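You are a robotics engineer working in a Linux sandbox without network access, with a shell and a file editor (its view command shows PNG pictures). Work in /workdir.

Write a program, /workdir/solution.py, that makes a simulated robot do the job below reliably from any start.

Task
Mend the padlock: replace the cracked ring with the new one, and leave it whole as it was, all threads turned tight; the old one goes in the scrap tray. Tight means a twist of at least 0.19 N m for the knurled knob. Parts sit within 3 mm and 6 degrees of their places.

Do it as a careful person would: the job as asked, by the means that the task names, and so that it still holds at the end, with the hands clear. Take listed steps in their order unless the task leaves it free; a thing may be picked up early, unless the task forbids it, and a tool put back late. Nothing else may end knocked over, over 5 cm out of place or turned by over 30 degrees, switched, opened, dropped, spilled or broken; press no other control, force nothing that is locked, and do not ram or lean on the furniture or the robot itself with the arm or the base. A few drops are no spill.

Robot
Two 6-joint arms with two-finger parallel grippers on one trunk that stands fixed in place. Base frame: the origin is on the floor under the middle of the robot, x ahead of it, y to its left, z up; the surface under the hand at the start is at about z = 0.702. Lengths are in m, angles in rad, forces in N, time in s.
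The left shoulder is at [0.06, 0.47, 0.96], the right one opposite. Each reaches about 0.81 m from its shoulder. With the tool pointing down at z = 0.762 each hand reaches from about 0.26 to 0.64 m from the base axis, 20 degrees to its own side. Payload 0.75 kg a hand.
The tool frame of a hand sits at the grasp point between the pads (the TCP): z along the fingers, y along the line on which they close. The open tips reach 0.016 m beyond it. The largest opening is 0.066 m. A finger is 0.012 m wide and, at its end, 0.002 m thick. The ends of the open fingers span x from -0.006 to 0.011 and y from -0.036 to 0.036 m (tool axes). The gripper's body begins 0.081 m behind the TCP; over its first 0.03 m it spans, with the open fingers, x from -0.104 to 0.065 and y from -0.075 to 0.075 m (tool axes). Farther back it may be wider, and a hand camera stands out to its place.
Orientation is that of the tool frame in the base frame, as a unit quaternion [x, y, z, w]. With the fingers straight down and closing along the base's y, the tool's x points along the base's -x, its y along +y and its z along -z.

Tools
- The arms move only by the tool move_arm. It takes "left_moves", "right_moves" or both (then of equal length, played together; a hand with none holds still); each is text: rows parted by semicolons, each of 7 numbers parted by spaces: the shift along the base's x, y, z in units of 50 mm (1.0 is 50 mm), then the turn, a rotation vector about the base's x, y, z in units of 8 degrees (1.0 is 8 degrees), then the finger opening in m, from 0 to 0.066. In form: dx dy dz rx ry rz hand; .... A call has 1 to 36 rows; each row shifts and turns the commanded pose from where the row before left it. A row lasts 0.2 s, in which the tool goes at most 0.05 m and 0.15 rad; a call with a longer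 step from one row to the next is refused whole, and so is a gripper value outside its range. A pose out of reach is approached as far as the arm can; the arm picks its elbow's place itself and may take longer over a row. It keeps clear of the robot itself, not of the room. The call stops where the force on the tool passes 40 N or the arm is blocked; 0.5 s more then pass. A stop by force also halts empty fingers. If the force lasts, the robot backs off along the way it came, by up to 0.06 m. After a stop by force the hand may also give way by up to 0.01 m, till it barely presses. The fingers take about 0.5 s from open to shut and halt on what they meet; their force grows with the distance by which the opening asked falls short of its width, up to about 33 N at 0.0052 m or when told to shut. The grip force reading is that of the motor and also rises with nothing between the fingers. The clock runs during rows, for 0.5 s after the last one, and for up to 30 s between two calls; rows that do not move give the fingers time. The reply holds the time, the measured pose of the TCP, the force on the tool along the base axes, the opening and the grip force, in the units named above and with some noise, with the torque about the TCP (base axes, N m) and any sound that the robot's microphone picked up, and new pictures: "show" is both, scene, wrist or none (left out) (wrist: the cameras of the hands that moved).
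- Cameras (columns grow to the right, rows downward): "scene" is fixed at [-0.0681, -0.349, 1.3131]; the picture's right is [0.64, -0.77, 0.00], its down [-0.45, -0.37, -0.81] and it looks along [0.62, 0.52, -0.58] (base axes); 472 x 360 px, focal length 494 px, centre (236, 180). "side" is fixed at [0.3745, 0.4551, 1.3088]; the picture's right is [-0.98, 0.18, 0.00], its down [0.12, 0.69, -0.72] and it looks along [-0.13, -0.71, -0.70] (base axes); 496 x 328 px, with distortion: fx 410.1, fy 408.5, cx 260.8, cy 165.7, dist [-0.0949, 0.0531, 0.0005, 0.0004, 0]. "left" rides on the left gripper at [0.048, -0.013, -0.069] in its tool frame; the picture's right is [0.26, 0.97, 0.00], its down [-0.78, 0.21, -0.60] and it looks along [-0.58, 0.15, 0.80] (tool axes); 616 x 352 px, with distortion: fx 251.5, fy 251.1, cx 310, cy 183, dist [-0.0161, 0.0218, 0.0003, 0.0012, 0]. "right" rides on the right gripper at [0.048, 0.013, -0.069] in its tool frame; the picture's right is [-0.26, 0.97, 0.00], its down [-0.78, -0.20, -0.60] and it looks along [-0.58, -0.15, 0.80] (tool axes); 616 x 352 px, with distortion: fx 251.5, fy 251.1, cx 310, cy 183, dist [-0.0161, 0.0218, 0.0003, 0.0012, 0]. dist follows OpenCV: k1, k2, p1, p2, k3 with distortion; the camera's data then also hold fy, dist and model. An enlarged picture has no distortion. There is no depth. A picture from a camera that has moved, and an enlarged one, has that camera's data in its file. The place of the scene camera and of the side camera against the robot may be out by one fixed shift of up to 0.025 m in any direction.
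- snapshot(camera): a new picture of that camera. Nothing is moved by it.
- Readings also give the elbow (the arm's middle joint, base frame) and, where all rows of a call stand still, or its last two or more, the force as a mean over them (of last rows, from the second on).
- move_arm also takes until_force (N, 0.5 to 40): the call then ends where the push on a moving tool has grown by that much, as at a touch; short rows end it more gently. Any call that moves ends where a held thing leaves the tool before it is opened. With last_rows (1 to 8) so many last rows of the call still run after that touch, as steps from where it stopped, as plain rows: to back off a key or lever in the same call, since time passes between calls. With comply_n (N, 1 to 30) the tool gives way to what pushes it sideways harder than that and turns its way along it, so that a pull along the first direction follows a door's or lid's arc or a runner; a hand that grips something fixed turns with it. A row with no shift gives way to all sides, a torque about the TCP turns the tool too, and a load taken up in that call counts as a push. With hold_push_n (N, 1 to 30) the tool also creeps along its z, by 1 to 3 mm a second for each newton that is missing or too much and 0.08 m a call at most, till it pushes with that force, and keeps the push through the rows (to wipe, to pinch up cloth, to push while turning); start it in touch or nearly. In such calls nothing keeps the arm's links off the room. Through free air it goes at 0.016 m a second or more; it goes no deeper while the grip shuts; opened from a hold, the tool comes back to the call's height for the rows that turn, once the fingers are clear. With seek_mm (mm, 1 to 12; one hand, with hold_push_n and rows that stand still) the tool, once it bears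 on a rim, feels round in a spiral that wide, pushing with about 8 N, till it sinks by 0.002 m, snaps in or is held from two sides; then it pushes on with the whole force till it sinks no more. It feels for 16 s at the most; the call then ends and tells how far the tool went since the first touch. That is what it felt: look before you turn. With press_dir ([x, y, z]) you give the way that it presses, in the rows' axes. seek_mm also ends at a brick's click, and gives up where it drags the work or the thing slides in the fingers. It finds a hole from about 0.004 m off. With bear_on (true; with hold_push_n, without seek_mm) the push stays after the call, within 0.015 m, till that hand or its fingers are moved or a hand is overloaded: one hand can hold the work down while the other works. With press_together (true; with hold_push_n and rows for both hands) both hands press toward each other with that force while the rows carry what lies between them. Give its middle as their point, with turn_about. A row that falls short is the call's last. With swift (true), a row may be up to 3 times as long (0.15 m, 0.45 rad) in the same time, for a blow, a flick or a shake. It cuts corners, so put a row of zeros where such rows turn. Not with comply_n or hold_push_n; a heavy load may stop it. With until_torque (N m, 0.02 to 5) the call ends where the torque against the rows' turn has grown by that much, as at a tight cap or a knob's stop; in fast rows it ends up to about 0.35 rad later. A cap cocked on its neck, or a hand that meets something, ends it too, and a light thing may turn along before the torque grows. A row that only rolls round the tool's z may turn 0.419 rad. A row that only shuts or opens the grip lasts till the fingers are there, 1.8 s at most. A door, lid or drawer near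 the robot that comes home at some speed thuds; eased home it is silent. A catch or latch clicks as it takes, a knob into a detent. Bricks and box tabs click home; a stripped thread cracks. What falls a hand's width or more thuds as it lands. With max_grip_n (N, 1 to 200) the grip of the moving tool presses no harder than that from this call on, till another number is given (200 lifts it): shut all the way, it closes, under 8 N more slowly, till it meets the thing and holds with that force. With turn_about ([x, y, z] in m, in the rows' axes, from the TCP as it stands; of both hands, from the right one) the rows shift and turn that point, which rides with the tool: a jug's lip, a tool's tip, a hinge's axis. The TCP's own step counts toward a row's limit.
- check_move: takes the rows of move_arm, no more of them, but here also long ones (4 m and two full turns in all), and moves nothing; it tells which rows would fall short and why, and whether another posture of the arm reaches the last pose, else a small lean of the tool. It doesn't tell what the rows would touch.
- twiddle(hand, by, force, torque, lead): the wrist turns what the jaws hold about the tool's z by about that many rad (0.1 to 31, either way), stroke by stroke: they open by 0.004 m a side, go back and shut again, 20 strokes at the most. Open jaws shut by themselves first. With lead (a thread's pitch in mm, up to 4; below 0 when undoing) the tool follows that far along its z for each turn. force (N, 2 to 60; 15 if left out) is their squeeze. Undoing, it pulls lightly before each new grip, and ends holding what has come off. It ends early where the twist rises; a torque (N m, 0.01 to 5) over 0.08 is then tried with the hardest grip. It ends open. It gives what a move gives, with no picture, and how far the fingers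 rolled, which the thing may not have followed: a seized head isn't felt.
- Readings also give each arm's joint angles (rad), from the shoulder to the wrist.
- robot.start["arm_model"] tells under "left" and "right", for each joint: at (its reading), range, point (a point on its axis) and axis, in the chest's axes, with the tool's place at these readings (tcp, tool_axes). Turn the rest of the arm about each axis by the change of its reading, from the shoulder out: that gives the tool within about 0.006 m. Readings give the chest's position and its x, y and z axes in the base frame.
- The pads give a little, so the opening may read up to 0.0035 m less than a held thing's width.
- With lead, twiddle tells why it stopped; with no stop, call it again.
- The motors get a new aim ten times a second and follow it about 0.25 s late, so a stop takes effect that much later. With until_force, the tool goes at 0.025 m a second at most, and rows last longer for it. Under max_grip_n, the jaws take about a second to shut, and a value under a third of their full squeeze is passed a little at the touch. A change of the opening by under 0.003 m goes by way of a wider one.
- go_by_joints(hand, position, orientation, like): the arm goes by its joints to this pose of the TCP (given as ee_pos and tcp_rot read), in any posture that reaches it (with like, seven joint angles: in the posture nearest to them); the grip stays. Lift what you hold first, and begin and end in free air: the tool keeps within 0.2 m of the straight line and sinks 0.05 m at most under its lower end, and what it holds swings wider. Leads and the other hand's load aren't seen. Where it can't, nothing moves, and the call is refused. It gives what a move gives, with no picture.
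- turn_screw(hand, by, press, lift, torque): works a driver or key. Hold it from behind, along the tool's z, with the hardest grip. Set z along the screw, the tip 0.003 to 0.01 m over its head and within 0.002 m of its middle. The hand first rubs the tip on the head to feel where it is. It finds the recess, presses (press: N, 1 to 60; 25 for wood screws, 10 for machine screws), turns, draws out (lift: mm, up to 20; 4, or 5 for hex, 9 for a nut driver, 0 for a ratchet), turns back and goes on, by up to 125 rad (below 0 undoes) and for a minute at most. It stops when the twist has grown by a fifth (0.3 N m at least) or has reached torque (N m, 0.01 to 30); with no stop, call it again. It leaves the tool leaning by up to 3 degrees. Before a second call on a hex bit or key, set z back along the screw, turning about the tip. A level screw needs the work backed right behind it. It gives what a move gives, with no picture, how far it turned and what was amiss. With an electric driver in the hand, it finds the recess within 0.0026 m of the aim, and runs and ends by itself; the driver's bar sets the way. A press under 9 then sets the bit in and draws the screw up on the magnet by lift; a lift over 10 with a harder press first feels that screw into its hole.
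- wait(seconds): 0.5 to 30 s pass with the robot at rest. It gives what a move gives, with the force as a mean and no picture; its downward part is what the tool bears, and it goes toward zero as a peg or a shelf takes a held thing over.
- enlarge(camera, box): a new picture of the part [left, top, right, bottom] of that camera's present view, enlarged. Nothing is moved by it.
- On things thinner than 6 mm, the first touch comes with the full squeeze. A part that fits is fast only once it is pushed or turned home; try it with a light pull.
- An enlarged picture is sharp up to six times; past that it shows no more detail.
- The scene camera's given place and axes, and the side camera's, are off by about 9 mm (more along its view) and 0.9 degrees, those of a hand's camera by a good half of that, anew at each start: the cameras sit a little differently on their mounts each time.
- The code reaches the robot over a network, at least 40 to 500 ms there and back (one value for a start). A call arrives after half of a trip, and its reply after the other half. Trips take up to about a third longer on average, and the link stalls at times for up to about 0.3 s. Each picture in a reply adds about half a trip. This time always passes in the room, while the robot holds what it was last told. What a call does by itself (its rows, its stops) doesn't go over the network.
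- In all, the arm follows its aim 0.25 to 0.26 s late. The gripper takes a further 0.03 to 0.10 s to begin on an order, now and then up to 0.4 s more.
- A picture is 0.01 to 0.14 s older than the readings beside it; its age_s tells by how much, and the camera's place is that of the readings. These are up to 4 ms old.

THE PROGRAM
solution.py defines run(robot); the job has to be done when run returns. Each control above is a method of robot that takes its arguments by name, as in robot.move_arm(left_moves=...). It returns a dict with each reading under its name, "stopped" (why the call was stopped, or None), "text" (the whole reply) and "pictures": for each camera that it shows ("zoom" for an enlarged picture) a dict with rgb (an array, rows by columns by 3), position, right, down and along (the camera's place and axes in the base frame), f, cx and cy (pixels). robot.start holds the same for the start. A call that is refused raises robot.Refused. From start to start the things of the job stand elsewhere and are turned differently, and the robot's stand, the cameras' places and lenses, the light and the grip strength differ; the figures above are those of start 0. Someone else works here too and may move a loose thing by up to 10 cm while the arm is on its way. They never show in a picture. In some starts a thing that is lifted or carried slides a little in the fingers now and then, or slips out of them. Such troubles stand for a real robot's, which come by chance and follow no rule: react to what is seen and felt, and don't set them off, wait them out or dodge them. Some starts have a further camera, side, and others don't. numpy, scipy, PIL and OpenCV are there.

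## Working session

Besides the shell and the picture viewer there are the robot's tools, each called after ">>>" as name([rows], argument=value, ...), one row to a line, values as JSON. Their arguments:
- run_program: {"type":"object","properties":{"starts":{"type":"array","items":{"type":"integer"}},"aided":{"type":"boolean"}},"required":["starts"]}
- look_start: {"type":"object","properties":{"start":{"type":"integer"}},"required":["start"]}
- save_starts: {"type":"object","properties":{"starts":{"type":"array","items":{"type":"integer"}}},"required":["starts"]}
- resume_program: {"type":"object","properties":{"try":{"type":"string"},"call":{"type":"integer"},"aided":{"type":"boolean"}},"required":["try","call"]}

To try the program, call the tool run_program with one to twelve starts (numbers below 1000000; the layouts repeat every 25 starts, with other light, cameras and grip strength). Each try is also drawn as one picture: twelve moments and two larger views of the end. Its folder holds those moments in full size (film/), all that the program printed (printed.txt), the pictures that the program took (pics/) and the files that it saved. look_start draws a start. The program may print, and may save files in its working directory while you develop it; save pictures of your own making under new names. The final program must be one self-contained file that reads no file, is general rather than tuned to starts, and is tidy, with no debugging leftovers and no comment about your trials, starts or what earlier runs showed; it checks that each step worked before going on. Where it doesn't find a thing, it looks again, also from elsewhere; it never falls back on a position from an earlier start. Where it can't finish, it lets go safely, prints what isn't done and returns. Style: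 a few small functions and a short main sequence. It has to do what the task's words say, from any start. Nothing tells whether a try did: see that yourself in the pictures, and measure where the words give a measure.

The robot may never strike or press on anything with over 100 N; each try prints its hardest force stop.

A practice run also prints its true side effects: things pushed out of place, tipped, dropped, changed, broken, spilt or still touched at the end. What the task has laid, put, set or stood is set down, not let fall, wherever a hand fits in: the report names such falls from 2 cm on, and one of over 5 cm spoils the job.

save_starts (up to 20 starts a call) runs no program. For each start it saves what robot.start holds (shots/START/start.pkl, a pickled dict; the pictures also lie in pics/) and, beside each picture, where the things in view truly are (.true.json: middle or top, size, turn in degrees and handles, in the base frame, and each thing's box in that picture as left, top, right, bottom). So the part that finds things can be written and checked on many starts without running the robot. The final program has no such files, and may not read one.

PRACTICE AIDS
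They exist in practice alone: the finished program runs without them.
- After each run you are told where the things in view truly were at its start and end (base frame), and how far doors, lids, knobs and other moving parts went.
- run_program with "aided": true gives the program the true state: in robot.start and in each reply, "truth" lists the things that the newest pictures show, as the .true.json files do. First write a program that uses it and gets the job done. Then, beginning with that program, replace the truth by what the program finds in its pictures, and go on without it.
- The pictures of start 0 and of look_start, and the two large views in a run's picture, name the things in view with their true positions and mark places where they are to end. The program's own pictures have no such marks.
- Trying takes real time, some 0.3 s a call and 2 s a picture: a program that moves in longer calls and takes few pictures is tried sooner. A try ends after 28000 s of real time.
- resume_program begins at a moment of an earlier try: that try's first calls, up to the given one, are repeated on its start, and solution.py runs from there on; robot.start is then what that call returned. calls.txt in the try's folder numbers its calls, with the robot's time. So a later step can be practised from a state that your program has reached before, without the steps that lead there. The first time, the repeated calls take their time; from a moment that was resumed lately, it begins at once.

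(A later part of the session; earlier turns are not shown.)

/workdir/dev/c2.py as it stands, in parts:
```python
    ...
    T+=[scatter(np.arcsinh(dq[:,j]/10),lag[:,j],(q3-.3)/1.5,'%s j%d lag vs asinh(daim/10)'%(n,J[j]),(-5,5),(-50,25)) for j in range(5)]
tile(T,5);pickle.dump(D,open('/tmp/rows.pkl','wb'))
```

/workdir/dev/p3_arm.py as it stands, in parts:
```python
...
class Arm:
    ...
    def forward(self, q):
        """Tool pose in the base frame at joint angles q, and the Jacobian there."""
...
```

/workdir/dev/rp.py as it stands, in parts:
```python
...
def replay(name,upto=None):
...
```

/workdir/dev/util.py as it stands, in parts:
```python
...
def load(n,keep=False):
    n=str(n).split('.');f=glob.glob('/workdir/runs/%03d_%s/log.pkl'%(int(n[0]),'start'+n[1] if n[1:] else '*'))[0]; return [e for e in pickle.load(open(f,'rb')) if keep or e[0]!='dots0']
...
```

View /workdir/start0/pics/000_scene.png

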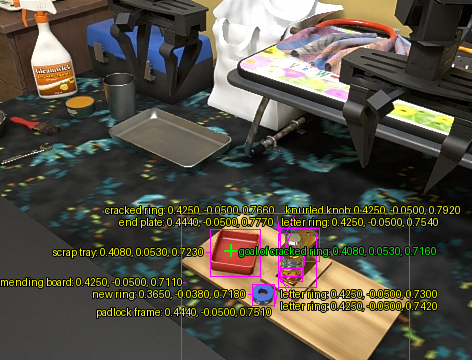

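```bash
cd /workdir && cat dev/off.py dev/util.py dev/log.py dev/c1.py dev/rp.py dev/show.py; ls runs/010_start3 runs/010_start3/film; cat shots/0/pics/*scene*.true.json | head -c 3000
```

```text
# offline helpers: load the program's parts with dev hooks
import sys,json;sys.path.insert(0,'/workdir/dev')
from util import *
DOTS=[];NOTES=[]
def NOTE(n,**k): NOTES.append((n,k))
def DEBUG(pic,pixels,good): DOTS.append((pic,pixels,good))
for f in sorted(glob.glob('/workdir/dev/p[0-9]_*.py')): exec(compile(open(f).read(),f,'exec'))
def draw(pic,dots=None,s=1):
    im=cv2.resize(pic.rgb[...,::-1].astype(np.uint8),None,fx=s,fy=s)
    for p,px,good in (dots if dots is not None else [d for d in DOTS if d[0] is pic][-1:]):
        for u,g in zip(px,good): cv2.circle(im,tuple((((u+.5)*s-.5)*8).round().astype(int)),6,(0,255,0) if g else (0,0,255),-1,cv2.LINE_AA,3)
    return im
class Fake:
    def __init__(s,start): s.start=start
def truth(L,name,upto=None):
    for n,k,r in L[:upto][::-1]:
        for t in r.get('truth') or []:
            if t['name']==name: return t
def shot_truth(s):
    return {t['name']:t for f in sorted(glob.glob(f'/workdir/shots/{s}/pics/*.true.json')) for t in json.load(open(f))['things']}
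def yaw(T): return np.degrees(np.arctan2(T[1,0],T[0,0]))
def fmt(T): return '%s yaw %.1f tilt %.1f'%(np.round(T[:3,3]*1000,1),yaw(T),np.degrees(lean(T)))
class Halt(BaseException): pass
class Replay:
    """plays a log back to the program; raises Halt after call `upto`"""
    Refused=RuntimeError
    def __init__(s,L,upto=None):
        s.start=L[0][2];s.calls=[e for e in L[1:] if e[0] not in('note','dots')];s.c=0;s.upto=upto or len(s.calls)
    def __getattr__(s,n):
        def g(**k):
            if s.c>=s.upto: raise Halt()
            m,kk,r=s.calls[s.c];s.c+=1
            assert m==n,(s.c,m,n)
            return r
        return g
def overlay(pic,pieces,s=2):
    im=draw(pic,[],s)
    for sh,T in pieces:
        for u in pic.project(outline(pic,T,sh)[0]): cv2.circle(im,tuple((((u+.5)*s-.5)*8).round().astype(int)),7,(0,255,0),-1,cv2.LINE_AA,3)
    return im
def SAVE(*a): pass
def RESTORE(b): return False
def SKIP(*a): return False
import pickle,numpy as np,cv2,glob
from scipy.spatial.transform import Rotation as Rot
np.set_printoptions(precision=4,suppress=True,linewidth=220)
J=[0,1,3,4,5,6]
def load(n,keep=False):
    n=str(n).split('.');f=glob.glob('/workdir/runs/%03d_%s/log.pkl'%(int(n[0]),'start'+n[1] if n[1:] else '*'))[0]; return [e for e in pickle.load(open(f,'rb')) if keep or e[0]!='dots0']
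def fk(m,q,jac=False):
    R=np.eye(3);t=np.array([0,0,.96]);ax=[];pt=[]
    for a,j in zip(q,J):
        p=np.array(m['point'][j]);x=np.array(m['axis'][j]);x=x/np.linalg.norm(x)
        ax.append(R@x);pt.append(R@p+t)
        r=Rot.from_rotvec(x*(a-m['at'][j])).as_matrix()
        t=t+R@(p-r@p);R=R@r
    P=R@m['tcp']+t;Rt=Rot.from_matrix(R@np.array(m['tool_axes']).T).as_matrix()
    if jac: return P,Rt,np.array([np.r_[np.cross(a,P-p),a] for a,p in zip(ax,pt)]).T
    return P,Rt
def ik(m,p,R,q):
    q=np.array(q,float)
    for i in range(30):
        P,Rt,Jc=fk(m,q,True)
        e=np.r_[p-P,Rot.from_matrix(R@Rt.T).as_rotvec()]
        q+=np.linalg.solve(Jc.T@Jc+1e-7*np.eye(6),Jc.T@e)
        if abs(e).max()<1e-7:break
    return q

def tile(T,n,out='/workdir/v/a.png',sc=1):
    H=max(t.shape[0] for t in T);W=max(t.shape[1] for t in T);U=[]
    for t in T:
        u=np.zeros((H,W,3),np.uint8);u[:t.shape[0],:t.shape[1]]=t if t.ndim==3 else t[...,None];U.append(u)
    while len(U)%n:U.append(U[0]*0)
    im=np.vstack([np.hstack(U[i:i+n]) for i in range(0,len(U),n)])
    cv2.imwrite(out,cv2.resize(im,None,fx=sc,fy=sc,interpolation=cv2.INTER_AREA if sc<1 else cv2.INTER_LINEAR))
def label(im,s):
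    im=np.ascontiguousarray(im);cv2.putText(im,str(s),(5,18),0,.6,(0,255,255),2);return im
def scatter(x,y,c=None,title='',xr=None,yr=None,W=370,H=300):
    im=np.full((H,W,3),255,np.uint8);x=np.array(x,float);y=np.array(y,float)
    xr=xr or (x.min()-1e-9,x.max());yr=yr or (y.min()-1e-9,y.max())
    X=lambda v:int(30+(v-xr[0])/(xr[1]-xr[0])*(W-40));Y=lambda v:int(H-20-(v-yr[0])/(yr[1]-yr[0])*(H-40))
    for r,ax in((xr,0),(yr,1)):
        st=10**np.floor(np.log10((r[1]-r[0])/2));st*=5 if (r[1]-r[0])/st>16 else 2 if (r[1]-r[0])/st>8 else 1
        for v in np.arange(np.ceil(r[0]/st)*st,r[1]+1e-9,st):
            if ax: cv2.line(im,(30,Y(v)),(W-10,Y(v)),(210,)*3);cv2.putText(im,'%.3g'%v,(0,Y(v)+4),0,.38,(0,0,0))
            else: cv2.line(im,(X(v),20),(X(v),H-20),(210,)*3);cv2.putText(im,'%.3g'%v,(X(v)-8,H-5),0,.38,(0,0,0))
    col=cv2.applyColorMap((np.clip(np.zeros(len(x)) if c is None else c,0,1)*255).astype(np.uint8)[:,None],cv2.COLORMAP_JET)[:,0]
    for a,b,k in zip(x,y,col): cv2.circle(im,(X(a),Y(b)),3,k.tolist(),-1)
    cv2.putText(im,title,(40,14),0,.5,(0,0,0));return im
import sys;sys.path.insert(0,'/workdir/dev')
from util import *
A=[a for a in sys.argv[1:] if a[0]!='-'];L=load(A[0]);lo,hi=(int(A[1]),int(A[2])) if len(A)>2 else (0,1e9);c=L[0][1].get('first',0)
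std=('time','left_','right_','chest','left joints allow','right joints allow')
def f(k,v):
    if isinstance(v,np.ndarray) and v.shape==(4,4): return '%s yaw %.1f tilt %.1f'%(np.round(v[:3,3]*1000,1),np.degrees(np.arctan2(v[1,0],v[0,0])),np.degrees(np.arccos(np.clip(v[2,2],-1,1))))
    if isinstance(v,np.ndarray) and v.shape==(6,) and k in('step','miss'): return '%s%s'%(np.round(v[:3]*1000,1),np.round(np.degrees(v[3:]),1))
    if isinstance(v,np.ndarray): return str(np.round(v*1000,1))
    if isinstance(v,float): return '%.4g'%v
    return str(v)
for n,k,r in L[1:]:
    if n not in('note','dots'): c+=1
    if not lo<=c<=hi or n=='dots': continue
    if n=='note':
        if '-q' in sys.argv and r['text'] in('settle','board'): continue
        print(c,'  #',r['text'],' '.join('%s=%s'%(a,f(a,b)) for a,b in k.items()))
    elif 'time' in r:
        h='left' if 'left_moves' in k or k.get('hand')=='left' else 'right' if 'right_moves' in k or k.get('hand')=='right' else h
        extra=[l for l in r['text'].split('\n') if not l.startswith(std)]
        if '-m' in sys.argv or extra or r['stopped']: print(c,n,r['time'],h[0],r[h+'_ee_pos'],'F',r.get(h+'_mean force',r[h+'_force']),'M',r[h+'_wrist_torque'],'g',r[h+'_opening'],r[h+'_grip_force'],'j3 %.2f j6 %.2f'%(r[h+'_joint angles'][3],r[h+'_joint angles'][6]),r['stopped'] or '',extra or '')
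    if '-t' in sys.argv and r.get('pictures'):
        print(c,'     T',' | '.join('%s %s %s/%s'%(t['name'].split()[-1 if t['name'][0] in 'kepms' else 0],t['centre'],t['yaw'],t['tilt']) for t in r.get('truth',[]) if t['name'] in('knurled knob','end plate','new ring','cracked ring','padlock frame')))
import sys;sys.path.insert(0,'/workdir/dev')
from show import *
T=[]
for a in sys.argv[1:]:
    if a[0]=='-': continue
    n,cs=a.split(':');P=pics(load(n))
    T+=[label(p[2],n+':'+str(p[0])) for p in P if str(p[0]) in cs.split(',')]
tile(T,2 if len(T)<5 else 3,sc=1.5 if len(T)<5 else 1)
# replay a run with its own code; returns namespace and a table of (call, aim, read, sag, reply)
import sys;sys.path.insert(0,'/workdir/dev')
from util import *
from off import Replay,Halt
def replay(name,upto=None):
    n,s=name.split('.');src=open('/workdir/runs/%03d_start%s/solution.py'%(int(n),s)).read()
    G={'__name__':'x'};exec(src,G);L=load(name);R=Replay(L,upto);R.resumed=False;rows=[]
    G['print']=lambda *a:0
    send=G['Arm'].send;jump=G['Arm'].jump;init=G['Bench'].__init__
    def s2(a,aims,**k):
        a0,r0=a.aim.copy(),a.read.copy()
        try: send(a,aims,**k)
        finally: rows.append(dict(c=R.c,aim0=a0,read0=r0,aims=np.array(aims),read=a.read.copy(),sag=a.sag.copy(),reply=a.reply,tool=a.tool,grip=a.grip,arm=a))
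    def i2(b,r): init(b,r);G['B']=b
    G['Arm'].send=s2;G['Bench'].__init__=i2
    try: G['_run'](R)
    except (Halt,G['Trouble']): pass
    return G,rows
if __name__=='__main__':
    G,rows=replay(sys.argv[1],int(sys.argv[3]))
    np.set_printoptions(precision=0,formatter={'float':lambda v:'%4.0f'%v})
    for r in rows:
        if r['c']>=int(sys.argv[2]): print(r['c'],'n',len(r['aims']),'daim',(r['aims'][-1]-r['aim0'])[:5]*1e3,'dq',(r['read']-r['read0'])[:5]*1e3,'lag',(r['aims'][-1]-r['read'])[:5]*1e3,'F',r['reply'][r['arm'].name+'_force'])
import sys;sys.path.insert(0,'/workdir/dev')
from util import *
# usage: show.py run [first last] -> v/a.png of pictures with fit dots
def pics(L):
    out=[];c=L[0][1].get('first',0)
    for n,k,r in L:
        if n not in('note','dots','start'): c+=1
        if n!='start':
            for cam,p in (r.get('pictures') or {}).items(): out.append([c,cam,p['rgb'][:,:,::-1].copy()])
        if n=='dots' and out and '-n' not in sys.argv:
            for u,g in zip(k['pixels'],k['good']): cv2.circle(out[-1][2],tuple((u*8).round().astype(int)),5,(0,255,0) if g else (0,0,255),-1,cv2.LINE_AA,3)
    return out
if __name__=='__main__':
    A=[a for a in sys.argv[1:] if a[0]!='-'];L=load(A[0]);P=pics(L)
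    if len(A)==3: P=[p for p in P if int(A[1])<=p[0]<=int(A[2])]
    elif len(A)==2: P=[p for p in P if str(p[0]) in A[1].split(',')]
    T=[]
    for c,cam,im in P[:20]:
        t=np.zeros((360,616,3),np.uint8);t[:im.shape[0],:im.shape[1]]=im[:360,:616];cv2.putText(t,str(c),(5,18),0,.6,(0,255,255),2);T.append(t)
    n=1 if len(T)<2 else 2 if len(T)<5 else 3 if len(T)<16 else 4
    while len(T)%n:T.append(T[0]*0)
    im=np.vstack([np.hstack(T[i:i+n]) for i in range(0,len(T),n)])
    if n==4: im=cv2.resize(im,None,fx=.75,fy=.75,interpolation=cv2.INTER_AREA)
    cv2.imwrite('/workdir/v/a.png',im)
runs/010_start3:
calls.txt
film
film.png
log.pkl
pics
printed.txt
solution.py

runs/010_start3/film:
00_0s.png
01_34s.png
02_58s.png
03_83s.png
04_106s.png
05_134s.png
06_158s.png
07_198s.png
08_250s.png
09_311s.png
10_389s.png
11_478s.png
{"time_s": 0.0, "things": [{"name": "letter ring", "centre": [0.425, -0.05, 0.73], "size": [0.035, 0.035, 0.012], "yaw": -90.0, "tilt": 0, "foot_top_z": [0.724, 0.736], "box": [280, 268, 302, 281]}, {"name": "letter ring", "centre": [0.425, -0.05, 0.742], "size": [0.035, 0.035, 0.012], "yaw": -90.0, "tilt": 0, "foot_top_z": [0.736, 0.748], "box": [280, 265, 303, 276]}, {"name": "letter ring", "centre": [0.425, -0.05, 0.754], "size": [0.035, 0.035, 0.012], "yaw": -90.0, "tilt": 0, "foot_top_z": [0.748, 0.76], "box": [281, 259, 303, 271]}, {"name": "new ring", "centre": [0.365, -0.038, 0.718], "size": [0.035, 0.035, 0.012], "yaw": 169.0, "tilt": 0, "foot_top_z": [0.712, 0.724], "box": [252, 284, 274, 305]}, {"name": "end plate", "centre": [0.444, -0.05, 0.777], "size": [0.036, 0.074, 0.008], "yaw": -90.0, "tilt": 0, "foot_top_z": [0.773, 0.781], "box": [280, 228, 319, 261]}, {"name": "knurled knob", "centre": [0.425, -0.05, 0.792], "size": [0.027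, 0.027, 0.022], "yaw": -90.0, "tilt": 0, "foot_top_z": [0.781, 0.803], "box": [285, 233, 303, 252]}, {"name": "cracked ring", "centre": [0.425, -0.05, 0.766], "size": [0.035, 0.035, 0.012], "yaw": -90.0, "tilt": 0, "foot_top_z": [0.76, 0.772], "box": [281, 255, 304, 265]}, {"name": "scrap", "top": [0.408, 0.053, 0.716], "size": [0.079, 0.069], "yaw": -151.0}, {"name": "scrap tray", "centre": [0.408, 0.053, 0.723], "size": [0.085, 0.075, 0.022], "yaw": -151.0, "tilt": 0, "foot_top_z": [0.712, 0.734], "box": [210, 229, 260, 276]}, {"name": "padlock frame", "centre": [0.444, -0.05, 0.751], "size": [0.036, 0.074, 0.079], "yaw": -90.0, "tilt": 0, "foot_top_z": [0.712, 0.791], "box": [278, 233, 316, 287]}, {"name": "mending board", "centre": [0.425, -0.05, 0.711], "size": [0.34, 0.17, 0.019], "yaw": -90.0, "tilt": 0, "foot_top_z": [0.702, 0.721], "box": [181, 213, 409, 360]}, {"name": "large screwdriver", "centre": [0.791, -0.185, 0.955], "size": [0.227, 0.029, 0.025], "yaw": 96.0, "tilt": 0, "foot_top_z": [0.942, 0.967]}]}
```

```bash
cd /workdir && python3 dev/log.py 10.3 40 76 -q -m | grep -v follow | cut -c1-220; python3 dev/show.py 10.3 44 80
```

```text
40   # learn step=[-0.   0.   0.3][0.  0.  0.1] share=0.9074
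40   # frame T=[0. 0. 0.] yaw 0.0 tilt 0.0 share=0
40   # inspect thing=knob step=[-0.2  0.1 -0.1][ 0. -0.  0.] share=0.7236 T=[-0.9 -0.5 85.6] yaw 0.0 tilt 0.0
41 move_arm 88.0 l [0.4262, 0.0992, 0.8069] F [-0.7, 1.2, 0.0] M [0.03, -0.01, 0.07] g 0.0398 0.1 j3 1.22 j6 -2.60  
42 move_arm 89.1 l [0.4251, 0.1023, 0.8037] F [0.7, -0.4, -1.1] M [-0.02, -0.04, -0.04] g 0.0398 0.1 j3 1.23 j6 -2.60  
43 move_arm 90.2 l [0.4283, 0.0995, 0.8066] F [0.2, -0.6, 0.3] M [0.04, 0.04, -0.02] g 0.0398 0.0 j3 1.22 j6 -2.59  
44 move_arm 91.3 l [0.4241, 0.1024, 0.803] F [1.5, -1.0, -0.5] M [-0.01, -0.02, -0.02] g 0.0398 0.0 j3 1.24 j6 -2.59  
45 move_arm 92.4 l [0.4268, 0.0987, 0.8075] F [-0.5, 0.4, -0.3] M [0.03, 0.01, 0.0] g 0.0398 0.0 j3 1.22 j6 -2.60  
46 move_arm 93.5 l [0.4262, 0.1009, 0.8047] F [-0.1, -0.6, 0.1] M [-0.03, -0.01, -0.03] g 0.0398 0.1 j3 1.23 j6 -2.59  
47 move_arm 97.2 l [0.4265, 0.1015, 0.8054] F [1.7, -1.9, 3.2] M [-0.12, -0.05, -0.06] g 0.0259 32.9 j3 1.24 j6 2.60  
48 move_arm 98.3 l [0.4262, 0.102, 0.8055] F [2.7, -2.1, -6.9] M [-0.1, -0.14, -0.01] g 0.0259 32.9 j3 1.24 j6 2.61  
48   # pull step=[-0.3  0.5  0. ][ 0.3 -0.   0.1]
49 move_arm 99.4 l [0.4262, 0.1025, 0.8061] F [3.7, -2.3, -7.8] M [-0.06, -0.1, 0.0] g 0.0259 32.7 j3 1.24 j6 2.60  
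49   # pull step=[-0.4  1.   0.6][ 0.4  0.1 -0.1]
50 move_arm 100.7 l [0.4265, 0.1021, 0.8058] F [2.7, -3.1, 3.0] M [0.09, 0.08, -0.08] g 0.0259 33.0 j3 1.24 j6 2.60  
51 move_arm 104.4 l [0.4255, 0.104, 0.8051] F [-1.6, 1.7, 0.6] M [0.01, 0.03, 0.0] g 0.0398 0.1 j3 1.24 j6 -2.56  
52   # learn step=[-0.2 -0.3  0. ][-0.  0.  0.] share=0.918
52   # frame T=[0. 0. 0.] yaw 0.0 tilt 0.0 share=0
52   # inspect thing=knob step=[ 0.   0.2 -0. ][ 0. -0. -0.] share=0.7107 T=[-0.9 -0.2 86.6] yaw 0.0 tilt 0.0
53 move_arm 105.9 l [0.4255, 0.1012, 0.8053] F [-2.6, 2.5, 0.9] M [0.04, 0.05, 0.0] g 0.0398 0.0 j3 1.24 j6 -2.60  
54 move_arm 109.6 l [0.4268, 0.101, 0.8061] F [-2.5, 1.4, 6.1] M [0.07, -0.14, -0.02] g 0.0259 33.5 j3 1.24 j6 2.59  
55 move_arm 110.7 l [0.4266, 0.1028, 0.8063] F [2.5, -1.7, -6.6] M [0.08, 0.09, 0.05] g 0.0259 32.6 j3 1.24 j6 2.59  
55   # pull step=[-0.3  1.8  0.2][0.3 0.3 0.4]
56 move_arm 111.8 l [0.4265, 0.1029, 0.8065] F [3.2, -2.2, -8.7] M [-0.07, -0.12, 0.06] g 0.0259 32.9 j3 1.24 j6 2.58  
56   # pull step=[-0.4  1.9  0.4][ 0.4  0.3 -0.2]
57 move_arm 113.1 l [0.4271, 0.1015, 0.8059] F [-0.5, 1.1, 3.5] M [0.11, 0.09, -0.05] g 0.0259 32.7 j3 1.24 j6 2.59  
58 move_arm 116.8 l [0.4268, 0.101, 0.8052] F [-1.0, 2.2, 0.2] M [-0.03, -0.02, 0.04] g 0.0401 0.1 j3 1.24 j6 -2.58  
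59   # learn step=[ 0.3  0.1 -0.1][ 0. -0.  0.] share=0.902
59   # frame T=[0. 0. 0.] yaw 0.0 tilt 0.0 share=0
59   # inspect thing=knob step=[ 0.7 -0.4 -0.1][ 0. -0.  0.] share=0.7851 T=[-0.2 -0.6 87.6] yaw 0.0 tilt 0.0
60 move_arm 118.4 l [0.4269, 0.1007, 0.8083] F [-1.4, 3.0, -0.1] M [-0.03, -0.01, 0.03] g 0.0401 0.1 j3 1.23 j6 -2.59  
61 move_arm 119.5 l [0.4271, 0.1, 0.8072] F [-2.0, 1.4, 1.2] M [-0.03, -0.03, 0.02] g 0.0401 0.1 j3 1.22 j6 -2.59  
62 move_arm 123.3 l [0.4281, 0.0992, 0.8071] F [-1.7, 2.5, 3.3] M [0.02, 0.03, -0.02] g 0.0259 33.0 j3 1.21 j6 2.59  
63 move_arm 124.4 l [0.4287, 0.0982, 0.8117] F [1.6, -1.1, -1.6] M [0.03, 0.05, 0.02] g 0.0259 32.7 j3 1.20 j6 2.59  
63   # pull step=[ 0.6 -1.   4.6][-0.1  0.2  0.4]
65 move_arm 126.0 l [0.4292, 0.0978, 0.8227] F [-0.3, -1.2, -1.2] M [-0.04, -0.02, 0.0] g 0.0259 33.1 j3 1.19 j6 2.59  
65   # STEP step=set_aside thing=knob
66 move_arm 130.1 l [0.427, 0.1802, 0.7663] F [2.3, -2.2, -2.2] M [0.04, 0.05, -0.02] g 0.0259 32.7 j3 1.55 j6 0.94  
66   # set down T=[ 0. 80. 11.] yaw -87.7 tilt 0.1 tool=[-0.9 79.8 19.1] yaw -165.0 tilt 180.0
67 move_arm 131.4 l [0.4253, 0.1811, 0.7501] F [-1.1, 0.2, 0.3] M [0.05, 0.05, 0.01] g 0.0259 32.8 j3 1.55 j6 0.93  
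68 move_arm 132.7 l [0.4299, 0.1788, 0.7532] F [-2.0, 0.6, 0.3] M [0.05, 0.04, -0.01] g 0.0259 32.9 j3 1.54 j6 0.94  
69 move_arm 133.8 l [0.4257, 0.1805, 0.7508] F [0.0, -0.6, -1.6] M [0.01, -0.06, 0.03] g 0.0259 33.2 j3 1.55 j6 0.93  
70 move_arm 135.1 l [0.4276, 0.1788, 0.7388] F [-1.8, 2.4, 0.9] M [0.06, 0.03, -0.01] g 0.0259 32.5 j3 1.54 j6 0.93  
71 move_arm 136.2 l [0.425, 0.1809, 0.7353] F [0.1, 0.3, 1.0] M [-0.02, 0.0, -0.01] g 0.0259 32.9 j3 1.55 j6 0.93  
72 move_arm 137.3 l [0.4262, 0.1797, 0.7323] F [-1.1, 1.3, 0.8] M [0.03, 0.0, -0.03] g 0.0259 33.0 j3 1.55 j6 0.94  
73 move_arm 138.4 l [0.4268, 0.1792, 0.7309] F [-2.9, 2.6, 5.3] M [0.1, 0.09, -0.04] g 0.0259 32.9 j3 1.54 j6 0.94  
73   # lowered miss=[-0.8  0.4 -2.3][0.2 0.2 0. ]
74 move_arm 139.8 l [0.4274, 0.1797, 0.7279] F [-1.99, 1.81, 1.83] M [0.02, 0.03, -0.02] g 0.0319 0.1 j3 1.54 j6 0.94  
75 move_arm 141.5 l [0.4247, 0.1818, 0.765] F [0.9, -0.7, -1.0] M [-0.04, 0.0, 0.0] g 0.0319 0.0 j3 1.56 j6 0.94  
76   # learn step=[-0.5 -0.3 -0.1][-0.1  0.4  0.1] share=0.88
76   # frame T=[-0.5 -0.7 -0. ] yaw 0.0 tilt 0.0 share=0.7059
76   # inspect thing=knob step=[-0.4  0.1 -1.3][0.2 0.1 0.7] share=0.7326 T=[ 0.4 79.6 11. ] yaw -87.0 tilt 0.1
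76   # STEP step=set_aside thing=knob
76   # STEP step=set_aside thing=end plate
```

View /workdir/v/a.png

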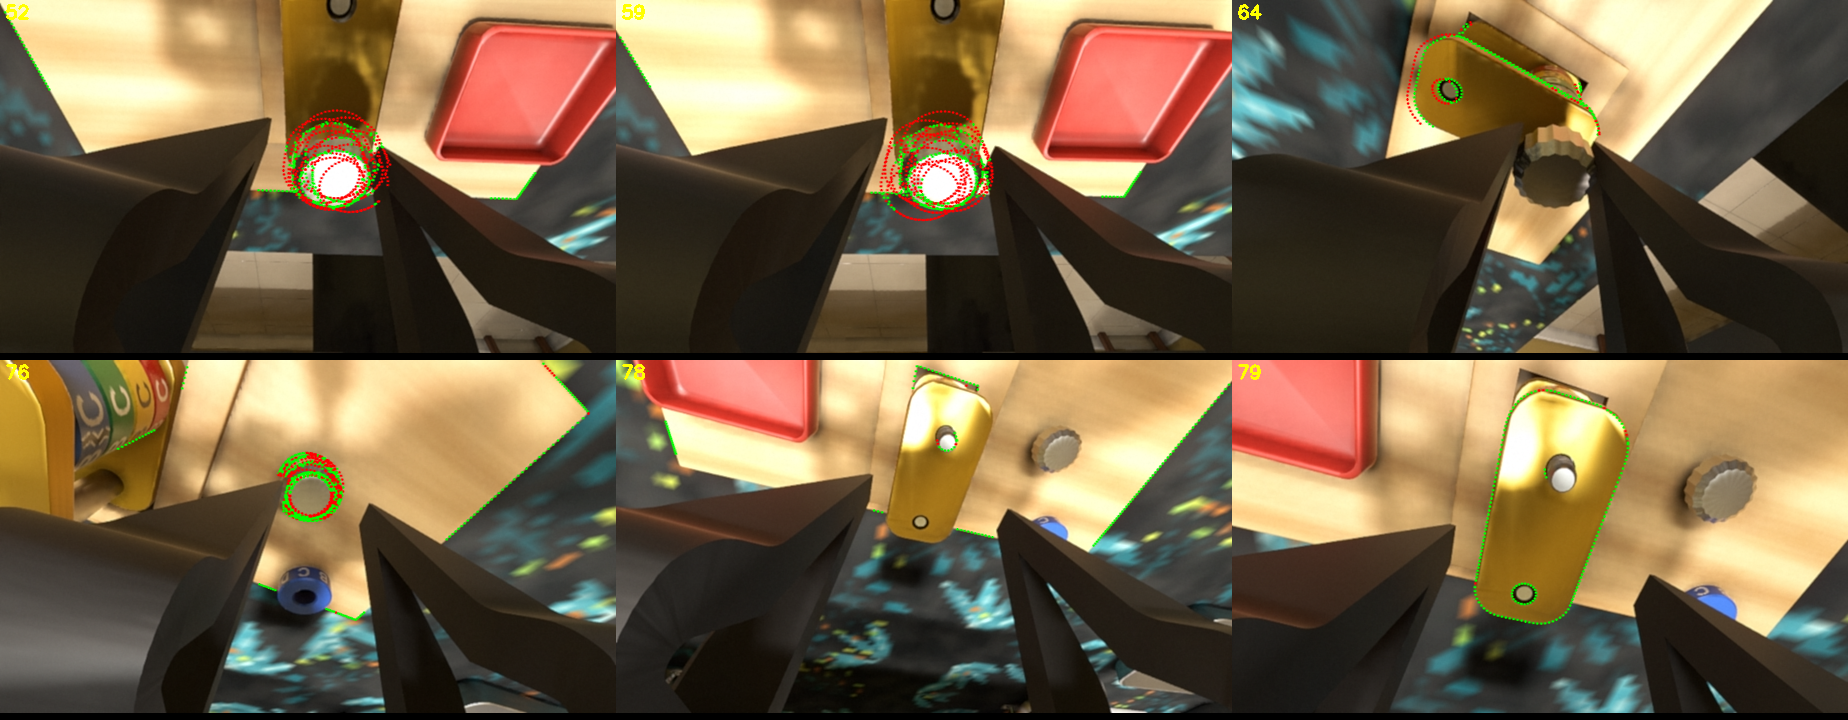

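```bash
cd /workdir && cat > /tmp/a.py <<'E'
import sys;sys.path.insert(0,'/workdir/dev')
from util import *
for name in '8.2 8.3 8.7 8.20 10.2 10.3 10.7 10.20'.split():
    L=load(name);last=None;out=[];c=0
    for n,k,r in L[1:]:
        if n not in('note','dots'): c+=1
        if n=='move_arm': last=r;h='left' if 'left_moves' in k else 'right'
        if n=='note' and r['text']=='pull':
            v=k.get('step',k.get('miss'));out.append('%d:%.1f/%.1f'%(c,v[2]*1e3,last[h+'_force'][2]))
    print(name,' '.join(out))
m=L[0][2]['arm_model']['left'];print(m['range'])
E
python3 /tmp/a.py; cat dev/c3.py; cat dev/x3.py
```

```text
8.2 40:0.3/-7.7 41:0.9/-9.4 49:0.7/-7.1 50:1.4/-9.1 58:3.4/-2.1 59:5.8/-2.3
8.3 
8.7 
8.20 
10.2 39:0.6/-6.8 40:1.0/-9.6 46:4.4/-2.5
10.3 48:0.0/-6.9 49:0.6/-7.8 55:0.2/-6.6 56:0.4/-8.7 63:4.6/-1.6 239:0.4/-7.8 240:0.7/-6.8
10.7 39:0.1/-8.2 40:0.6/-8.3 45:0.2/-8.6 46:0.8/-8.9 52:4.4/-2.5
10.20 82:2.9/-6.9 83:3.0/-7.0 90:5.0/-0.8
[[-3.05433, 3.05433], [-1.81514, 1.22173], [0.0, 0.0], [0.03491, 3.10669], [-3.05433, 3.05433], [-1.8326, 2.19911], [-3.05433, 3.05433]]
import sys;sys.path.insert(0,'/workdir/dev')
from off import *
def commanded(L):
    out=[];T=None
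    for n,k,r in L[1:]:
        if n=='go_by_joints': T=np.eye(4);T[:3,3]=k['position'];T[:3,:3]=Rot.from_quat(k['orientation']).as_matrix();h=k['hand']
        elif n=='move_arm' and T is not None:
            for row in k[h+'_moves'].split(';'): T=moved(T,np.array(row.split(),float)[:6]*([.05]*3+[8*DEG]*3))
        else: continue
        out.append((T.copy(),np.array(r[h+'_joint angles'])[J],r))
        if r['stopped']: T=None;out.pop()
    return out
if __name__=='__main__':
    L=load('14.20');C=commanded(L);m=L[0][2]['arm_model']['left']
    for name,lo,hi,js in(('radial',1,36,(2,4)),('pitch',71,116,(2,4)),('yaw',161,206,(3,4,5)),('side',251,291,(3,4))):
        P=[];Q=[]
        for T,q,r in C[lo:hi]:
            v=Rot.from_matrix(T[:3,:3]).as_rotvec()
            P.append(ik(m,T[:3,3].round(3),Rot.from_rotvec(v.round(2)).as_matrix(),q));Q.append(q)
        P=np.array(P);Q=np.array(Q);print(name,Rot.from_matrix(C[lo][0][:3,:3]).as_rotvec(),C[lo][0][:3,3])
        for j in js:
            print(' p',J[j],' '.join('%3d'%v for v in np.round((P[:,j]-Q[0,j])*1e3)));print(' q',J[j],' '.join('%3d'%v for v in np.round((Q[:,j]-Q[0,j])*1e3)))
def run(robot):
    b=Bench(robot);RESTORE(b);a=b.arm
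    b.travel(raised(on_knob(b,b.knob.pose[:3,3],0),0.05));a.jump(a.tool)
    a0=a.aim.copy();f=open('out.txt','w')
    def go(q):
        a.aim=q;T=a.forward(q)[0]
        a.take(robot.go_by_joints(hand=a.name,position=T[:3,3].tolist(),orientation=Rotation.from_matrix(T[:3,:3]).as_quat().tolist(),like=np.insert(q,2,0).tolist()))
    for name,g in(('joints',go),('plain',lambda q:a.send([q])),('comply',lambda q:a.send([q],comply_n=30)),('swift',lambda q:a.send([q],swift=True)),('until',lambda q:a.send([q],until_force=40)),('zeros',lambda q:a.send([q]*3))):
        go(a0.copy());Q=[]
        try:
            for k in [1,2,3,4,5,4,3,2,1,0,1,2,3,4,5]:
                g(a0+[0,0,0,0,0,.03*k]);Q.append(a.read-a.aim)
        except Exception as e: print(e,file=f)
        print(name,file=f)
        for j in (1,2,3,4,5): print(JOINTS[j],':',' '.join('%3d'%v for v in np.round(np.array(Q+[a0*0])[:-1,j]*1e3)),file=f)
    f.close()
```

```bash
cd /workdir && python3 dev/c3.py; cat runs/014_start20/solution.py | tail -32 | head -26; cat runs/015_start20/out.txt
```

```text
radial [ 1.2292  2.8481 -0.0029] [0.4798 0.0447 0.8665]
 p 3 -20 -20 -20 -20  -4  -4  -4  -4  -4  12  12  12  12  12  26  26  26  26  26  41  41  41  41  41  54  54  54  54  54  67  67  67  67  67  80
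 q 3   0  -2  -2  -2  -2  -4  -4  -2   0   0  15  15  17  17  17  36  38  38  38  40  40  40  40  49  49  70  70  71  71  71  71  87  89  89  89
 p 5   4   4   4   4  -4  -4  -4  -4  -4 -12 -12 -12 -12 -12 -19 -19 -19 -19 -19 -26 -26 -26 -26 -26 -33 -33 -33 -33 -33 -39 -39 -39 -39 -39 -45
 q 5   0   0   0   0   0   0   0  -3  -3  -3 -12 -12 -12 -12 -12 -22 -22 -22 -22 -22 -22 -22 -22 -28 -28 -38 -38 -38 -38 -38 -38 -47 -47 -47 -47
pitch [ 1.229   2.8477 -0.0032] [0.4799 0.0446 0.8665]
 p 3  -2  -2  -2  -2  -2  -2  -2  46  46  46  46  46  46  46  46  46  46  46  46  46  46  46  61  61  61  61  61  61  61  61  61  92  92  92  92  92  92  92  92  92  92  92  92 101 101
 q 3   0   0   0   0   0  18  18  18  18  19  19  39  39  39  39  39  39  39  39  39  39  39  39  39  65  67  67  67  67  70  72  72  72  72  65  65  63  63  96  96  96  98  98  98  98
 p 5  -3  -3  -3  -3  -3  -3  -3 -38 -38 -38 -38 -38 -38 -38 -38 -38 -38 -38 -38 -38 -38 -38 -49 -49 -49 -49 -49 -49 -49 -49 -49 -73 -73 -73 -73 -73 -73 -73 -73 -73 -73 -73 -73 -80 -80
 q 5   0   0   0   0   2 -19 -19 -19 -19 -19 -19 -28 -28 -28 -28 -28 -28 -28 -29 -29 -29 -29 -29 -29 -50 -50 -50 -50 -49 -50 -52 -52 -52 -52 -45 -45 -45 -45 -75 -75 -75 -75 -75 -75 -73
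yaw [ 1.2277  2.8487 -0.0029] [0.4799 0.0446 0.8665]
 p 4   0   0  -2  -2  -2  -2  -2  -2  -2  -4  -4   0   0   0   0   0  -2  -2  -2  -2  -2  -2  -2  -3  -3  -3  -3   0   0   0  -1  -1  -1  -1  -1  -1  -1  -3  -3  -3  -3  -3  -3  -3  -1
 q 4   0   0   0   0   0   0   0   0   0   0   0   0   0   0   0   0   0   0   0   0   0   2   2   2   2   2   2   2   2   2   2   2   2   2   2   2   2   2   2  -3  -3  -3  -2  -2  -2
 p 5   4   4  -8  -8  -8  -8  -8  -8  -8 -20 -20   8   8   8   8   8  -4  -4  -4  -4  -4  -4  -4 -15 -15 -15 -15  13  13  13   2   2   2   2   2   2   2 -10 -10 -10 -10 -10 -10 -10   7
 q 5   0   0   0   0   0  -7  -7  -7  -7  -8  -8  -8  -8  -8  -8  -8  -8  -5  -5 -12 -12 -12  -3  -3  -3  -3  -3  -3  -1  -1  -1  -1  -1   7   6   6   6   6   6  -1   6   6   6   6  -7
 p 6  -1  -1   6   6   6   6   6   6   6  12  12  13  13  13  13  13  20  20  20  20  20  20  20  27  27  27  27  28  28  28  34  34  34  34  34  34  34  41  41  41  41  41  41  41  48
 q 6   0   0   0   0   0   3   3   3   3   3   3   3   3   3   3   5   5  16  16  16  16  16  16  16  16  16  16  16  28  28  28  28  28  28  28  28  28  28  28  40  40  40  40  43  43
side [ 1.2292  2.8483 -0.0036] [0.4799 0.0446 0.8665]
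 p 4   0   0   6   6   6   6   6   6   6   6   6   6   6   6   6   6  12  12  12  12  12  12  12  12  12  12  12  12  12  12  18  18  18  18  18  18  18  18  18  18
 q 4   0   0   0   0   0   0   0   0   0   0   0   0   0   0   9   9   9   9   9   9   9   9   9   9   9   9   9   9   9   9   9   9  16  16  16  16  16  16  16  16
 p 5  -2  -2 -10 -10 -10 -10 -10 -10 -10 -10 -10 -10 -10 -10 -10 -10 -18 -18 -18 -18 -18 -18 -18 -18 -18 -18 -18 -18 -18 -18 -25 -25 -25 -25 -25 -25 -25 -25 -25 -25
 q 5   0   0   0   0   1   1   1   1   3   0   0   0   0   0  -7  -7  -7  -7  -7  -7  -7  -7 -20 -20 -20 -11 -13 -13 -13 -13 -13 -13 -20 -13 -13 -13 -13 -18 -18 -18
    raise Trouble('no success with the %s' % thing.name)


def run(robot):
    bench = Bench(robot)
    if RESTORE(bench): bench.survey = lambda: 0  #dev
    bench.survey()
    for step, thing in ((unscrew, bench.knob), (set_aside, bench.knob), (set_aside, bench.plate), (scrap, bench.old),
                        (fit_on, bench.new), (fit_on, bench.plate), (start_thread, bench.knob), (tighten, bench.knob)):
        if SKIP(step, thing): continue  #dev
        persist(bench, step, thing)
def run(robot):
    b=Bench(robot);RESTORE(b);a=b.arm
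    b.travel(raised(on_knob(b,b.knob.pose[:3,3],0),0.05));a.jump(a.tool)
    a0=a.aim.copy();f=open('out.txt','w')
    def series(name,row,n,js):
        Q=[]
        for s in [1]*n+[-1]*n:
            a.take(robot.move_arm(left_moves=' '.join('%.6f'%(v*s) for v in row)+' .066'));Q.append(a.read-a0)
        print(name,file=f)
        for j in js: print(JOINTS[j],':',' '.join('%d'%v+(' |' if i==n-1 else '') for i,v in enumerate(np.round(np.array(Q)[:,j]*1e3))),file=f)
    series('radial',[-.002,.002,0,0,0,0],35,(1,2,4))
    series('pitch',[0,0,0,-.0025,-.0025,0],45,(1,2,4))
    series('yaw',[0,0,0,0,0,.001/8/DEG],45,(2,3,4,5))
    series('side',[0,0,0,-.0025,.0025,0],40,(0,2,3,4))
    f.close()
joints
1 :  24  25  24  24  24  24  24  24  24  24  24  24  24  24  24
3 :   4   0   5   0   8   3  12   5  11  11  -1   1   5   0   8
4 :  -1  -1  -1  -1  -1  -1   0   1   2   2   2   2   1   2   1
5 :   2   9   0   9  -2   8  -7   7  -7  -7  12  10   0   9  -4
6 :  -5  -7  -9  -8 -10   8   7   5  11   6  -7  -9  -7  -6  -8
plain
1 :  24  24  24  24  24  24  24  24  24  24  24  24  24  24  24
3 :  23  -1  -7  -5   9   9  11   9   9   7   3   7   3   7   3
4 :   0   0  -1  -1   0   0   0   0   0   1   1   1   1   1   1
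5 :  -6   9  11   7   2   0  -5  -1  -5  -1   8  -3   7  -3   7
6 :  -3  -5  -6  -9  -8  10  10   7   4   6  -5  -7  -9  -9  -8
comply
1 :  23  24  24  24  24  24  24  23  23  23  23  23  23  23  23
3 :  25  20  20  -7  -7  -6  16   7  24  11   3   8   3   8   6
4 :   0  -1  -1  -2  -1   0   0   2   2   1   1   1   2   1   1
5 : -11 -10  -5  14  13   8  -9   5  -8  -4   8  -2   8  -3  -1
6 :  -7  -4  -7  -8 -10   8   7   7   5   6  -5  -7  -9 -11 -10
swift
1 :  23  23  23  23  23  23  23  23  22  23  23  23  23  23  22
3 :  10  27  -7   3   5  13  10  13  13  12  29  29  17   6   8
4 :  -2  -2  -2  -2  -2  -2  -1   0   0   0   0  -1  -2  -3  -3
5 :   2 -10  17   4   8  -5   1  -7   3  -2 -11 -10  -1   2   1
6 :  -3  -9  -7  -8 -10  10   5   5   4   9 -10  -5  -9  -9 -12
until
1 :  23  23  22  23  22  22  22  22  22  22  22  22  21  22  22
3 :  20   5  27  21  19  19  19   2  11  13  18  12  11   6   9
4 :   0   0   0   0  -2  -2  -2  -2  -1  -1   0   0   0   0   0
5 :  -3   6  -9  -8  -6  -2  -2   7   6  -4  -9  -4  -6   5   0
6 :  -5  -5  -6  -4  -6   6   8   7   7   6  -5  -5  -7  -9  -8
zeros
1 :  28  28  27  27  28  28  28  28  27  27  27  26  27  26  26
3 : -16 -11 -10  -1   7   7  -8   6  24  17   5  18   8   8   8
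4 :   2   1   1   1   1   1   1   1   1   1   0  -1  -1  -1  -1
5 :  19  12  10   8  -3   4  15   0  -7  -3   0  -1   2   1   1
6 :  -7 -11 -11 -11 -12   6   7   7   2   4  -7  -5  -6  -8 -10
```

```bash
cd /workdir && cat > /tmp/a.py <<'E'
import sys;sys.path.insert(0,'/workdir/dev')
from rp import *
D={}
for name in '10.2 10.3 10.7 10.20'.split():
    G,rows=replay(name)
    D[name]=[{k:v for k,v in r.items() if k not in('arm','reply')}|dict(F=r['reply'][r['arm'].name+'_force'],J=r['arm'].forward(r['read'])[1]) for r in rows]
pickle.dump(D,open('/tmp/rows.pkl','wb'))
np.set_printoptions(precision=0,formatter={'float':lambda v:'%4.0f'%v})
for name,lo,hi in(('10.3',28,47),('10.20',20,50)):
  for r in D[name]:
    if lo<=r['c']<=hi: print(r['c'],'n%2d'%len(r['aims']),'daim',(r['aims'][-1]-r['aim0'])[:5]*1e3,'dq',(r['read']-r['read0'])[:5]*1e3,'lag',(r['aims'][-1]-r['read'])[:5]*1e3,'sag',r['sag'][:5]*1e3,r['grip']>0)
E
time python3 /tmp/a.py
```

```text
28 n 2 daim [   8   -2  -17   -5    0] dq [   5    1   -7   -7    2] lag [   4  -23  -20    1    3] sag [   0  -23  -12    1    1] True
29 n14 daim [   0    0    0    0    0] dq [   0   -1   -3   -2    3] lag [   4  -22  -17    3   -1] sag [  -0  -23  -11    1    1] False
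30 n14 daim [   0    0    0    0    0] dq [   2    0   -8    2    3] lag [   2  -22   -9    1   -4] sag [  -0  -23  -11    1    1] True
32 n 2 daim [ -11   -1   17    5   -0] dq [  -3   -1   12    1   -8] lag [  -6  -23   -5    5    4] sag [  -0  -23  -11    1    1] True
33 n14 daim [   0    0    0    0    0] dq [  -3   -3    3    3    0] lag [  -3  -20   -7    2    4] sag [  -1  -23  -13    1    2] False
34 n14 daim [   0    0    0    0    0] dq [  -1    1   -0   -0    4] lag [  -3  -21   -7    2   -0] sag [  -1  -23  -13    1    2] True
36 n 2 daim [   9   -1  -23   -6    9] dq [   2   -0  -17   -2    8] lag [   5  -21  -13   -2    1] sag [  -1  -23  -13    1    2] True
37 n 2 daim [  -2   -0   26    1   -6] dq [   2   -0   14   -3   -2] lag [   1  -21    0    2   -3] sag [  -0  -23   -7    1    2] True
38 n14 daim [   0    0    0    0    0] dq [  -2   -3    4   -0   -3] lag [   3  -18   -4    2    0] sag [  -0  -23   -9    1    2] False
39 n14 daim [   0    0    0    0    0] dq [   1    0    7   -2   -5] lag [   2  -18  -11    4    5] sag [  -0  -23   -9    1    2] True
41 n 2 daim [  -1   -1  -21    5    8] dq [   0    1  -19    9   15] lag [   1  -20  -12   -0   -2] sag [  -0  -23   -9    1    2] True
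42 n 2 daim [  -1   -1   24   -6   -7] dq [  -1   -0   13   -5   -5] lag [   0  -21   -1   -2   -4] sag [  -0  -23   -5    1    1] True
43 n 2 daim [  -0   -1  -24    2    1] dq [  -0   -1  -10   -2   -5] lag [   0  -21  -14    2    2] sag [  -0  -23   -8    1    1] True
44 n 2 daim [  -0   -0   22    4    5] dq [   1   -0   14    3    2] lag [  -1  -21   -6    3    5] sag [  -0  -23   -6    1    1] True
45 n 2 daim [  -1    0  -26   -1   -1] dq [  -0    1  -18    4    7] lag [  -1  -21  -14   -2   -3] sag [  -0  -23  -12    1    1] True
46 n 2 daim [  -0   -0   25   -5   -5] dq [  -0   -0   11   -5   -7] lag [  -1  -21    0   -2   -1] sag [  -0  -23   -7    1    1] True
47 n14 daim [   0    0    0    0    0] dq [  -1   -5    7   -0   -7] lag [   0  -16   -7   -1    6] sag [  -0  -23   -9    1    1] False
20 n14 daim [   0    0    0    0    0] dq [   1    1   -6   -0    4] lag [   1   -9   -6    2    2] sag [  -1  -22  -18    1    3] False
21 n14 daim [   0    0    0    0    0] dq [  -5    3    8    2   -1] lag [   5  -13  -14   -0    2] sag [  -1  -22  -18    1    3] True
23 n 2 daim [   4  -27  -22   -1    7] dq [   5    0  -39   -2   21] lag [   4  -40    3    1  -12] sag [  -1  -22  -18    1    3] True
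24 n 2 daim [  -2   -3   39    1   -8] dq [   0   -7   46    0  -11] lag [   2  -37   -4    1   -8] sag [  -1  -25    1    1    1] True
25 n 2 daim [  -1    6  -29    0   -1] dq [   1   -0  -24    0   -9] lag [   1  -31   -9    1    1] sag [  -1  -24   -8    1    0] True
26 n 2 daim [  -1    4   26    0    6] dq [  -0   -1   35   -0   -7] lag [  -0  -26  -19    1   14] sag [  -1  -24   -3    1    1] True
27 n 2 daim [  -1   17  -36    0    1] dq [   1    5  -43   -2   18] lag [  -1  -14  -12    3   -3] sag [  -1  -24  -19    1    2] True
28 n 2 daim [  -1  -28   30    2   -7] dq [  -0   -7   35    4  -19] lag [  -2  -35  -17    2    9] sag [  -1  -26   -9    1    1] True
29 n 2 daim [  -0   28  -31   -2    7] dq [  -0    1  -26    1   14] lag [  -2   -7  -22   -1    2] sag [  -1  -23  -20    0    2] True
30 n 2 daim [   0    2   25   -4   -6] dq [  -0    2   26   -1  -14] lag [  -1   -7  -23   -4   10] sag [  -1  -22  -15    0    2] True
31 n 1 daim [   0    0    0    0    0] dq [   0    3   -8   -4   14] lag [  -2  -10  -15   -0   -4] sag [  -1  -21  -26    0    3] True
32 n 6 daim [   1  -65 -106    0  136] dq [   0  -45  -86    2  117] lag [  -1  -31  -35   -2   15] sag [  -1  -21  -26    0    3] True
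34 n 3 daim [  -1   29   45    3  -55] dq [   0   14   53    2  -68] lag [  -1   -6  -25    3   14] sag [  -1  -21  -26    0    3] True
36 n 2 daim [   0   10   -2   -0  -16] dq [  -0   14   -7   -0   -4] lag [  -1  -10  -19    3    2] sag [  -1  -19  -31    0    4] True
37 n 4 daim [   0   19   34   -1  -47] dq [  -0   11   34   -0  -52] lag [  -0   -3  -20    2    8] sag [  -1  -21  -30    0    4] True
38 n 2 daim [   0    4   -4    0    7] dq [  -0    5    0    3    5] lag [   0   -4  -24   -0   10] sag [  -1  -18  -30    0    5] True
39 n14 daim [   0    0    0    0    0] dq [  -1    6  -13   -1   12] lag [   1  -10  -11    1   -2] sag [  -1  -18  -30    0    5] False
40 n14 daim [   0    0    0    0    0] dq [  -0    6    1   -0    0] lag [   1  -17  -12    1   -2] sag [  -1  -18  -30    0    5] True
42 n 2 daim [   1  -28    5   -2   -5] dq [  -0    0  -10   -2    6] lag [   2  -45    4    1  -13] sag [  -1  -18  -30    0    5] True
43 n 2 daim [   0    0    0    8   22] dq [   1  -10   19    5    3] lag [   2  -35  -16    4    6] sag [  -1  -26  -16    0    4] True
44 n 2 daim [   0    0    0   -8  -22] dq [  -0   -0  -18   -5   -3] lag [   2  -34    2    1  -14] sag [  -1  -26  -16    0    4] True
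45 n 2 daim [   0   -8   14   -0   -2] dq [  -0   -2   19   -0  -15] lag [   2  -41   -3    1   -1] sag [  -1  -26  -16    0    4] True
46 n14 daim [   0    0    0    0    0] dq [   0   -2   -0   -1   -0] lag [   2  -39   -3    1   -0] sag [  -1  -27  -14    0    3] False
47 n14 daim [   0    0    0    0    0] dq [   0   -5   -5    0   10] lag [   2  -35    2    1  -10] sag [  -1  -27  -14    0    3] True
49 n 2 daim [  -1   23    2    0    2] dq [  -0   -0    8   -2   -8] lag [   1  -12   -5    4   -0] sag [  -1  -27  -14    0    3] True
50 n 2 daim [  -0    2   -4    2    1] dq [   0    0    2    2   -3] lag [   1  -10  -11    4    4] sag [  -1  -26  -14    0    3] True
real	1m27.966s
user	1m59.747s
sys	0m14.980s
```

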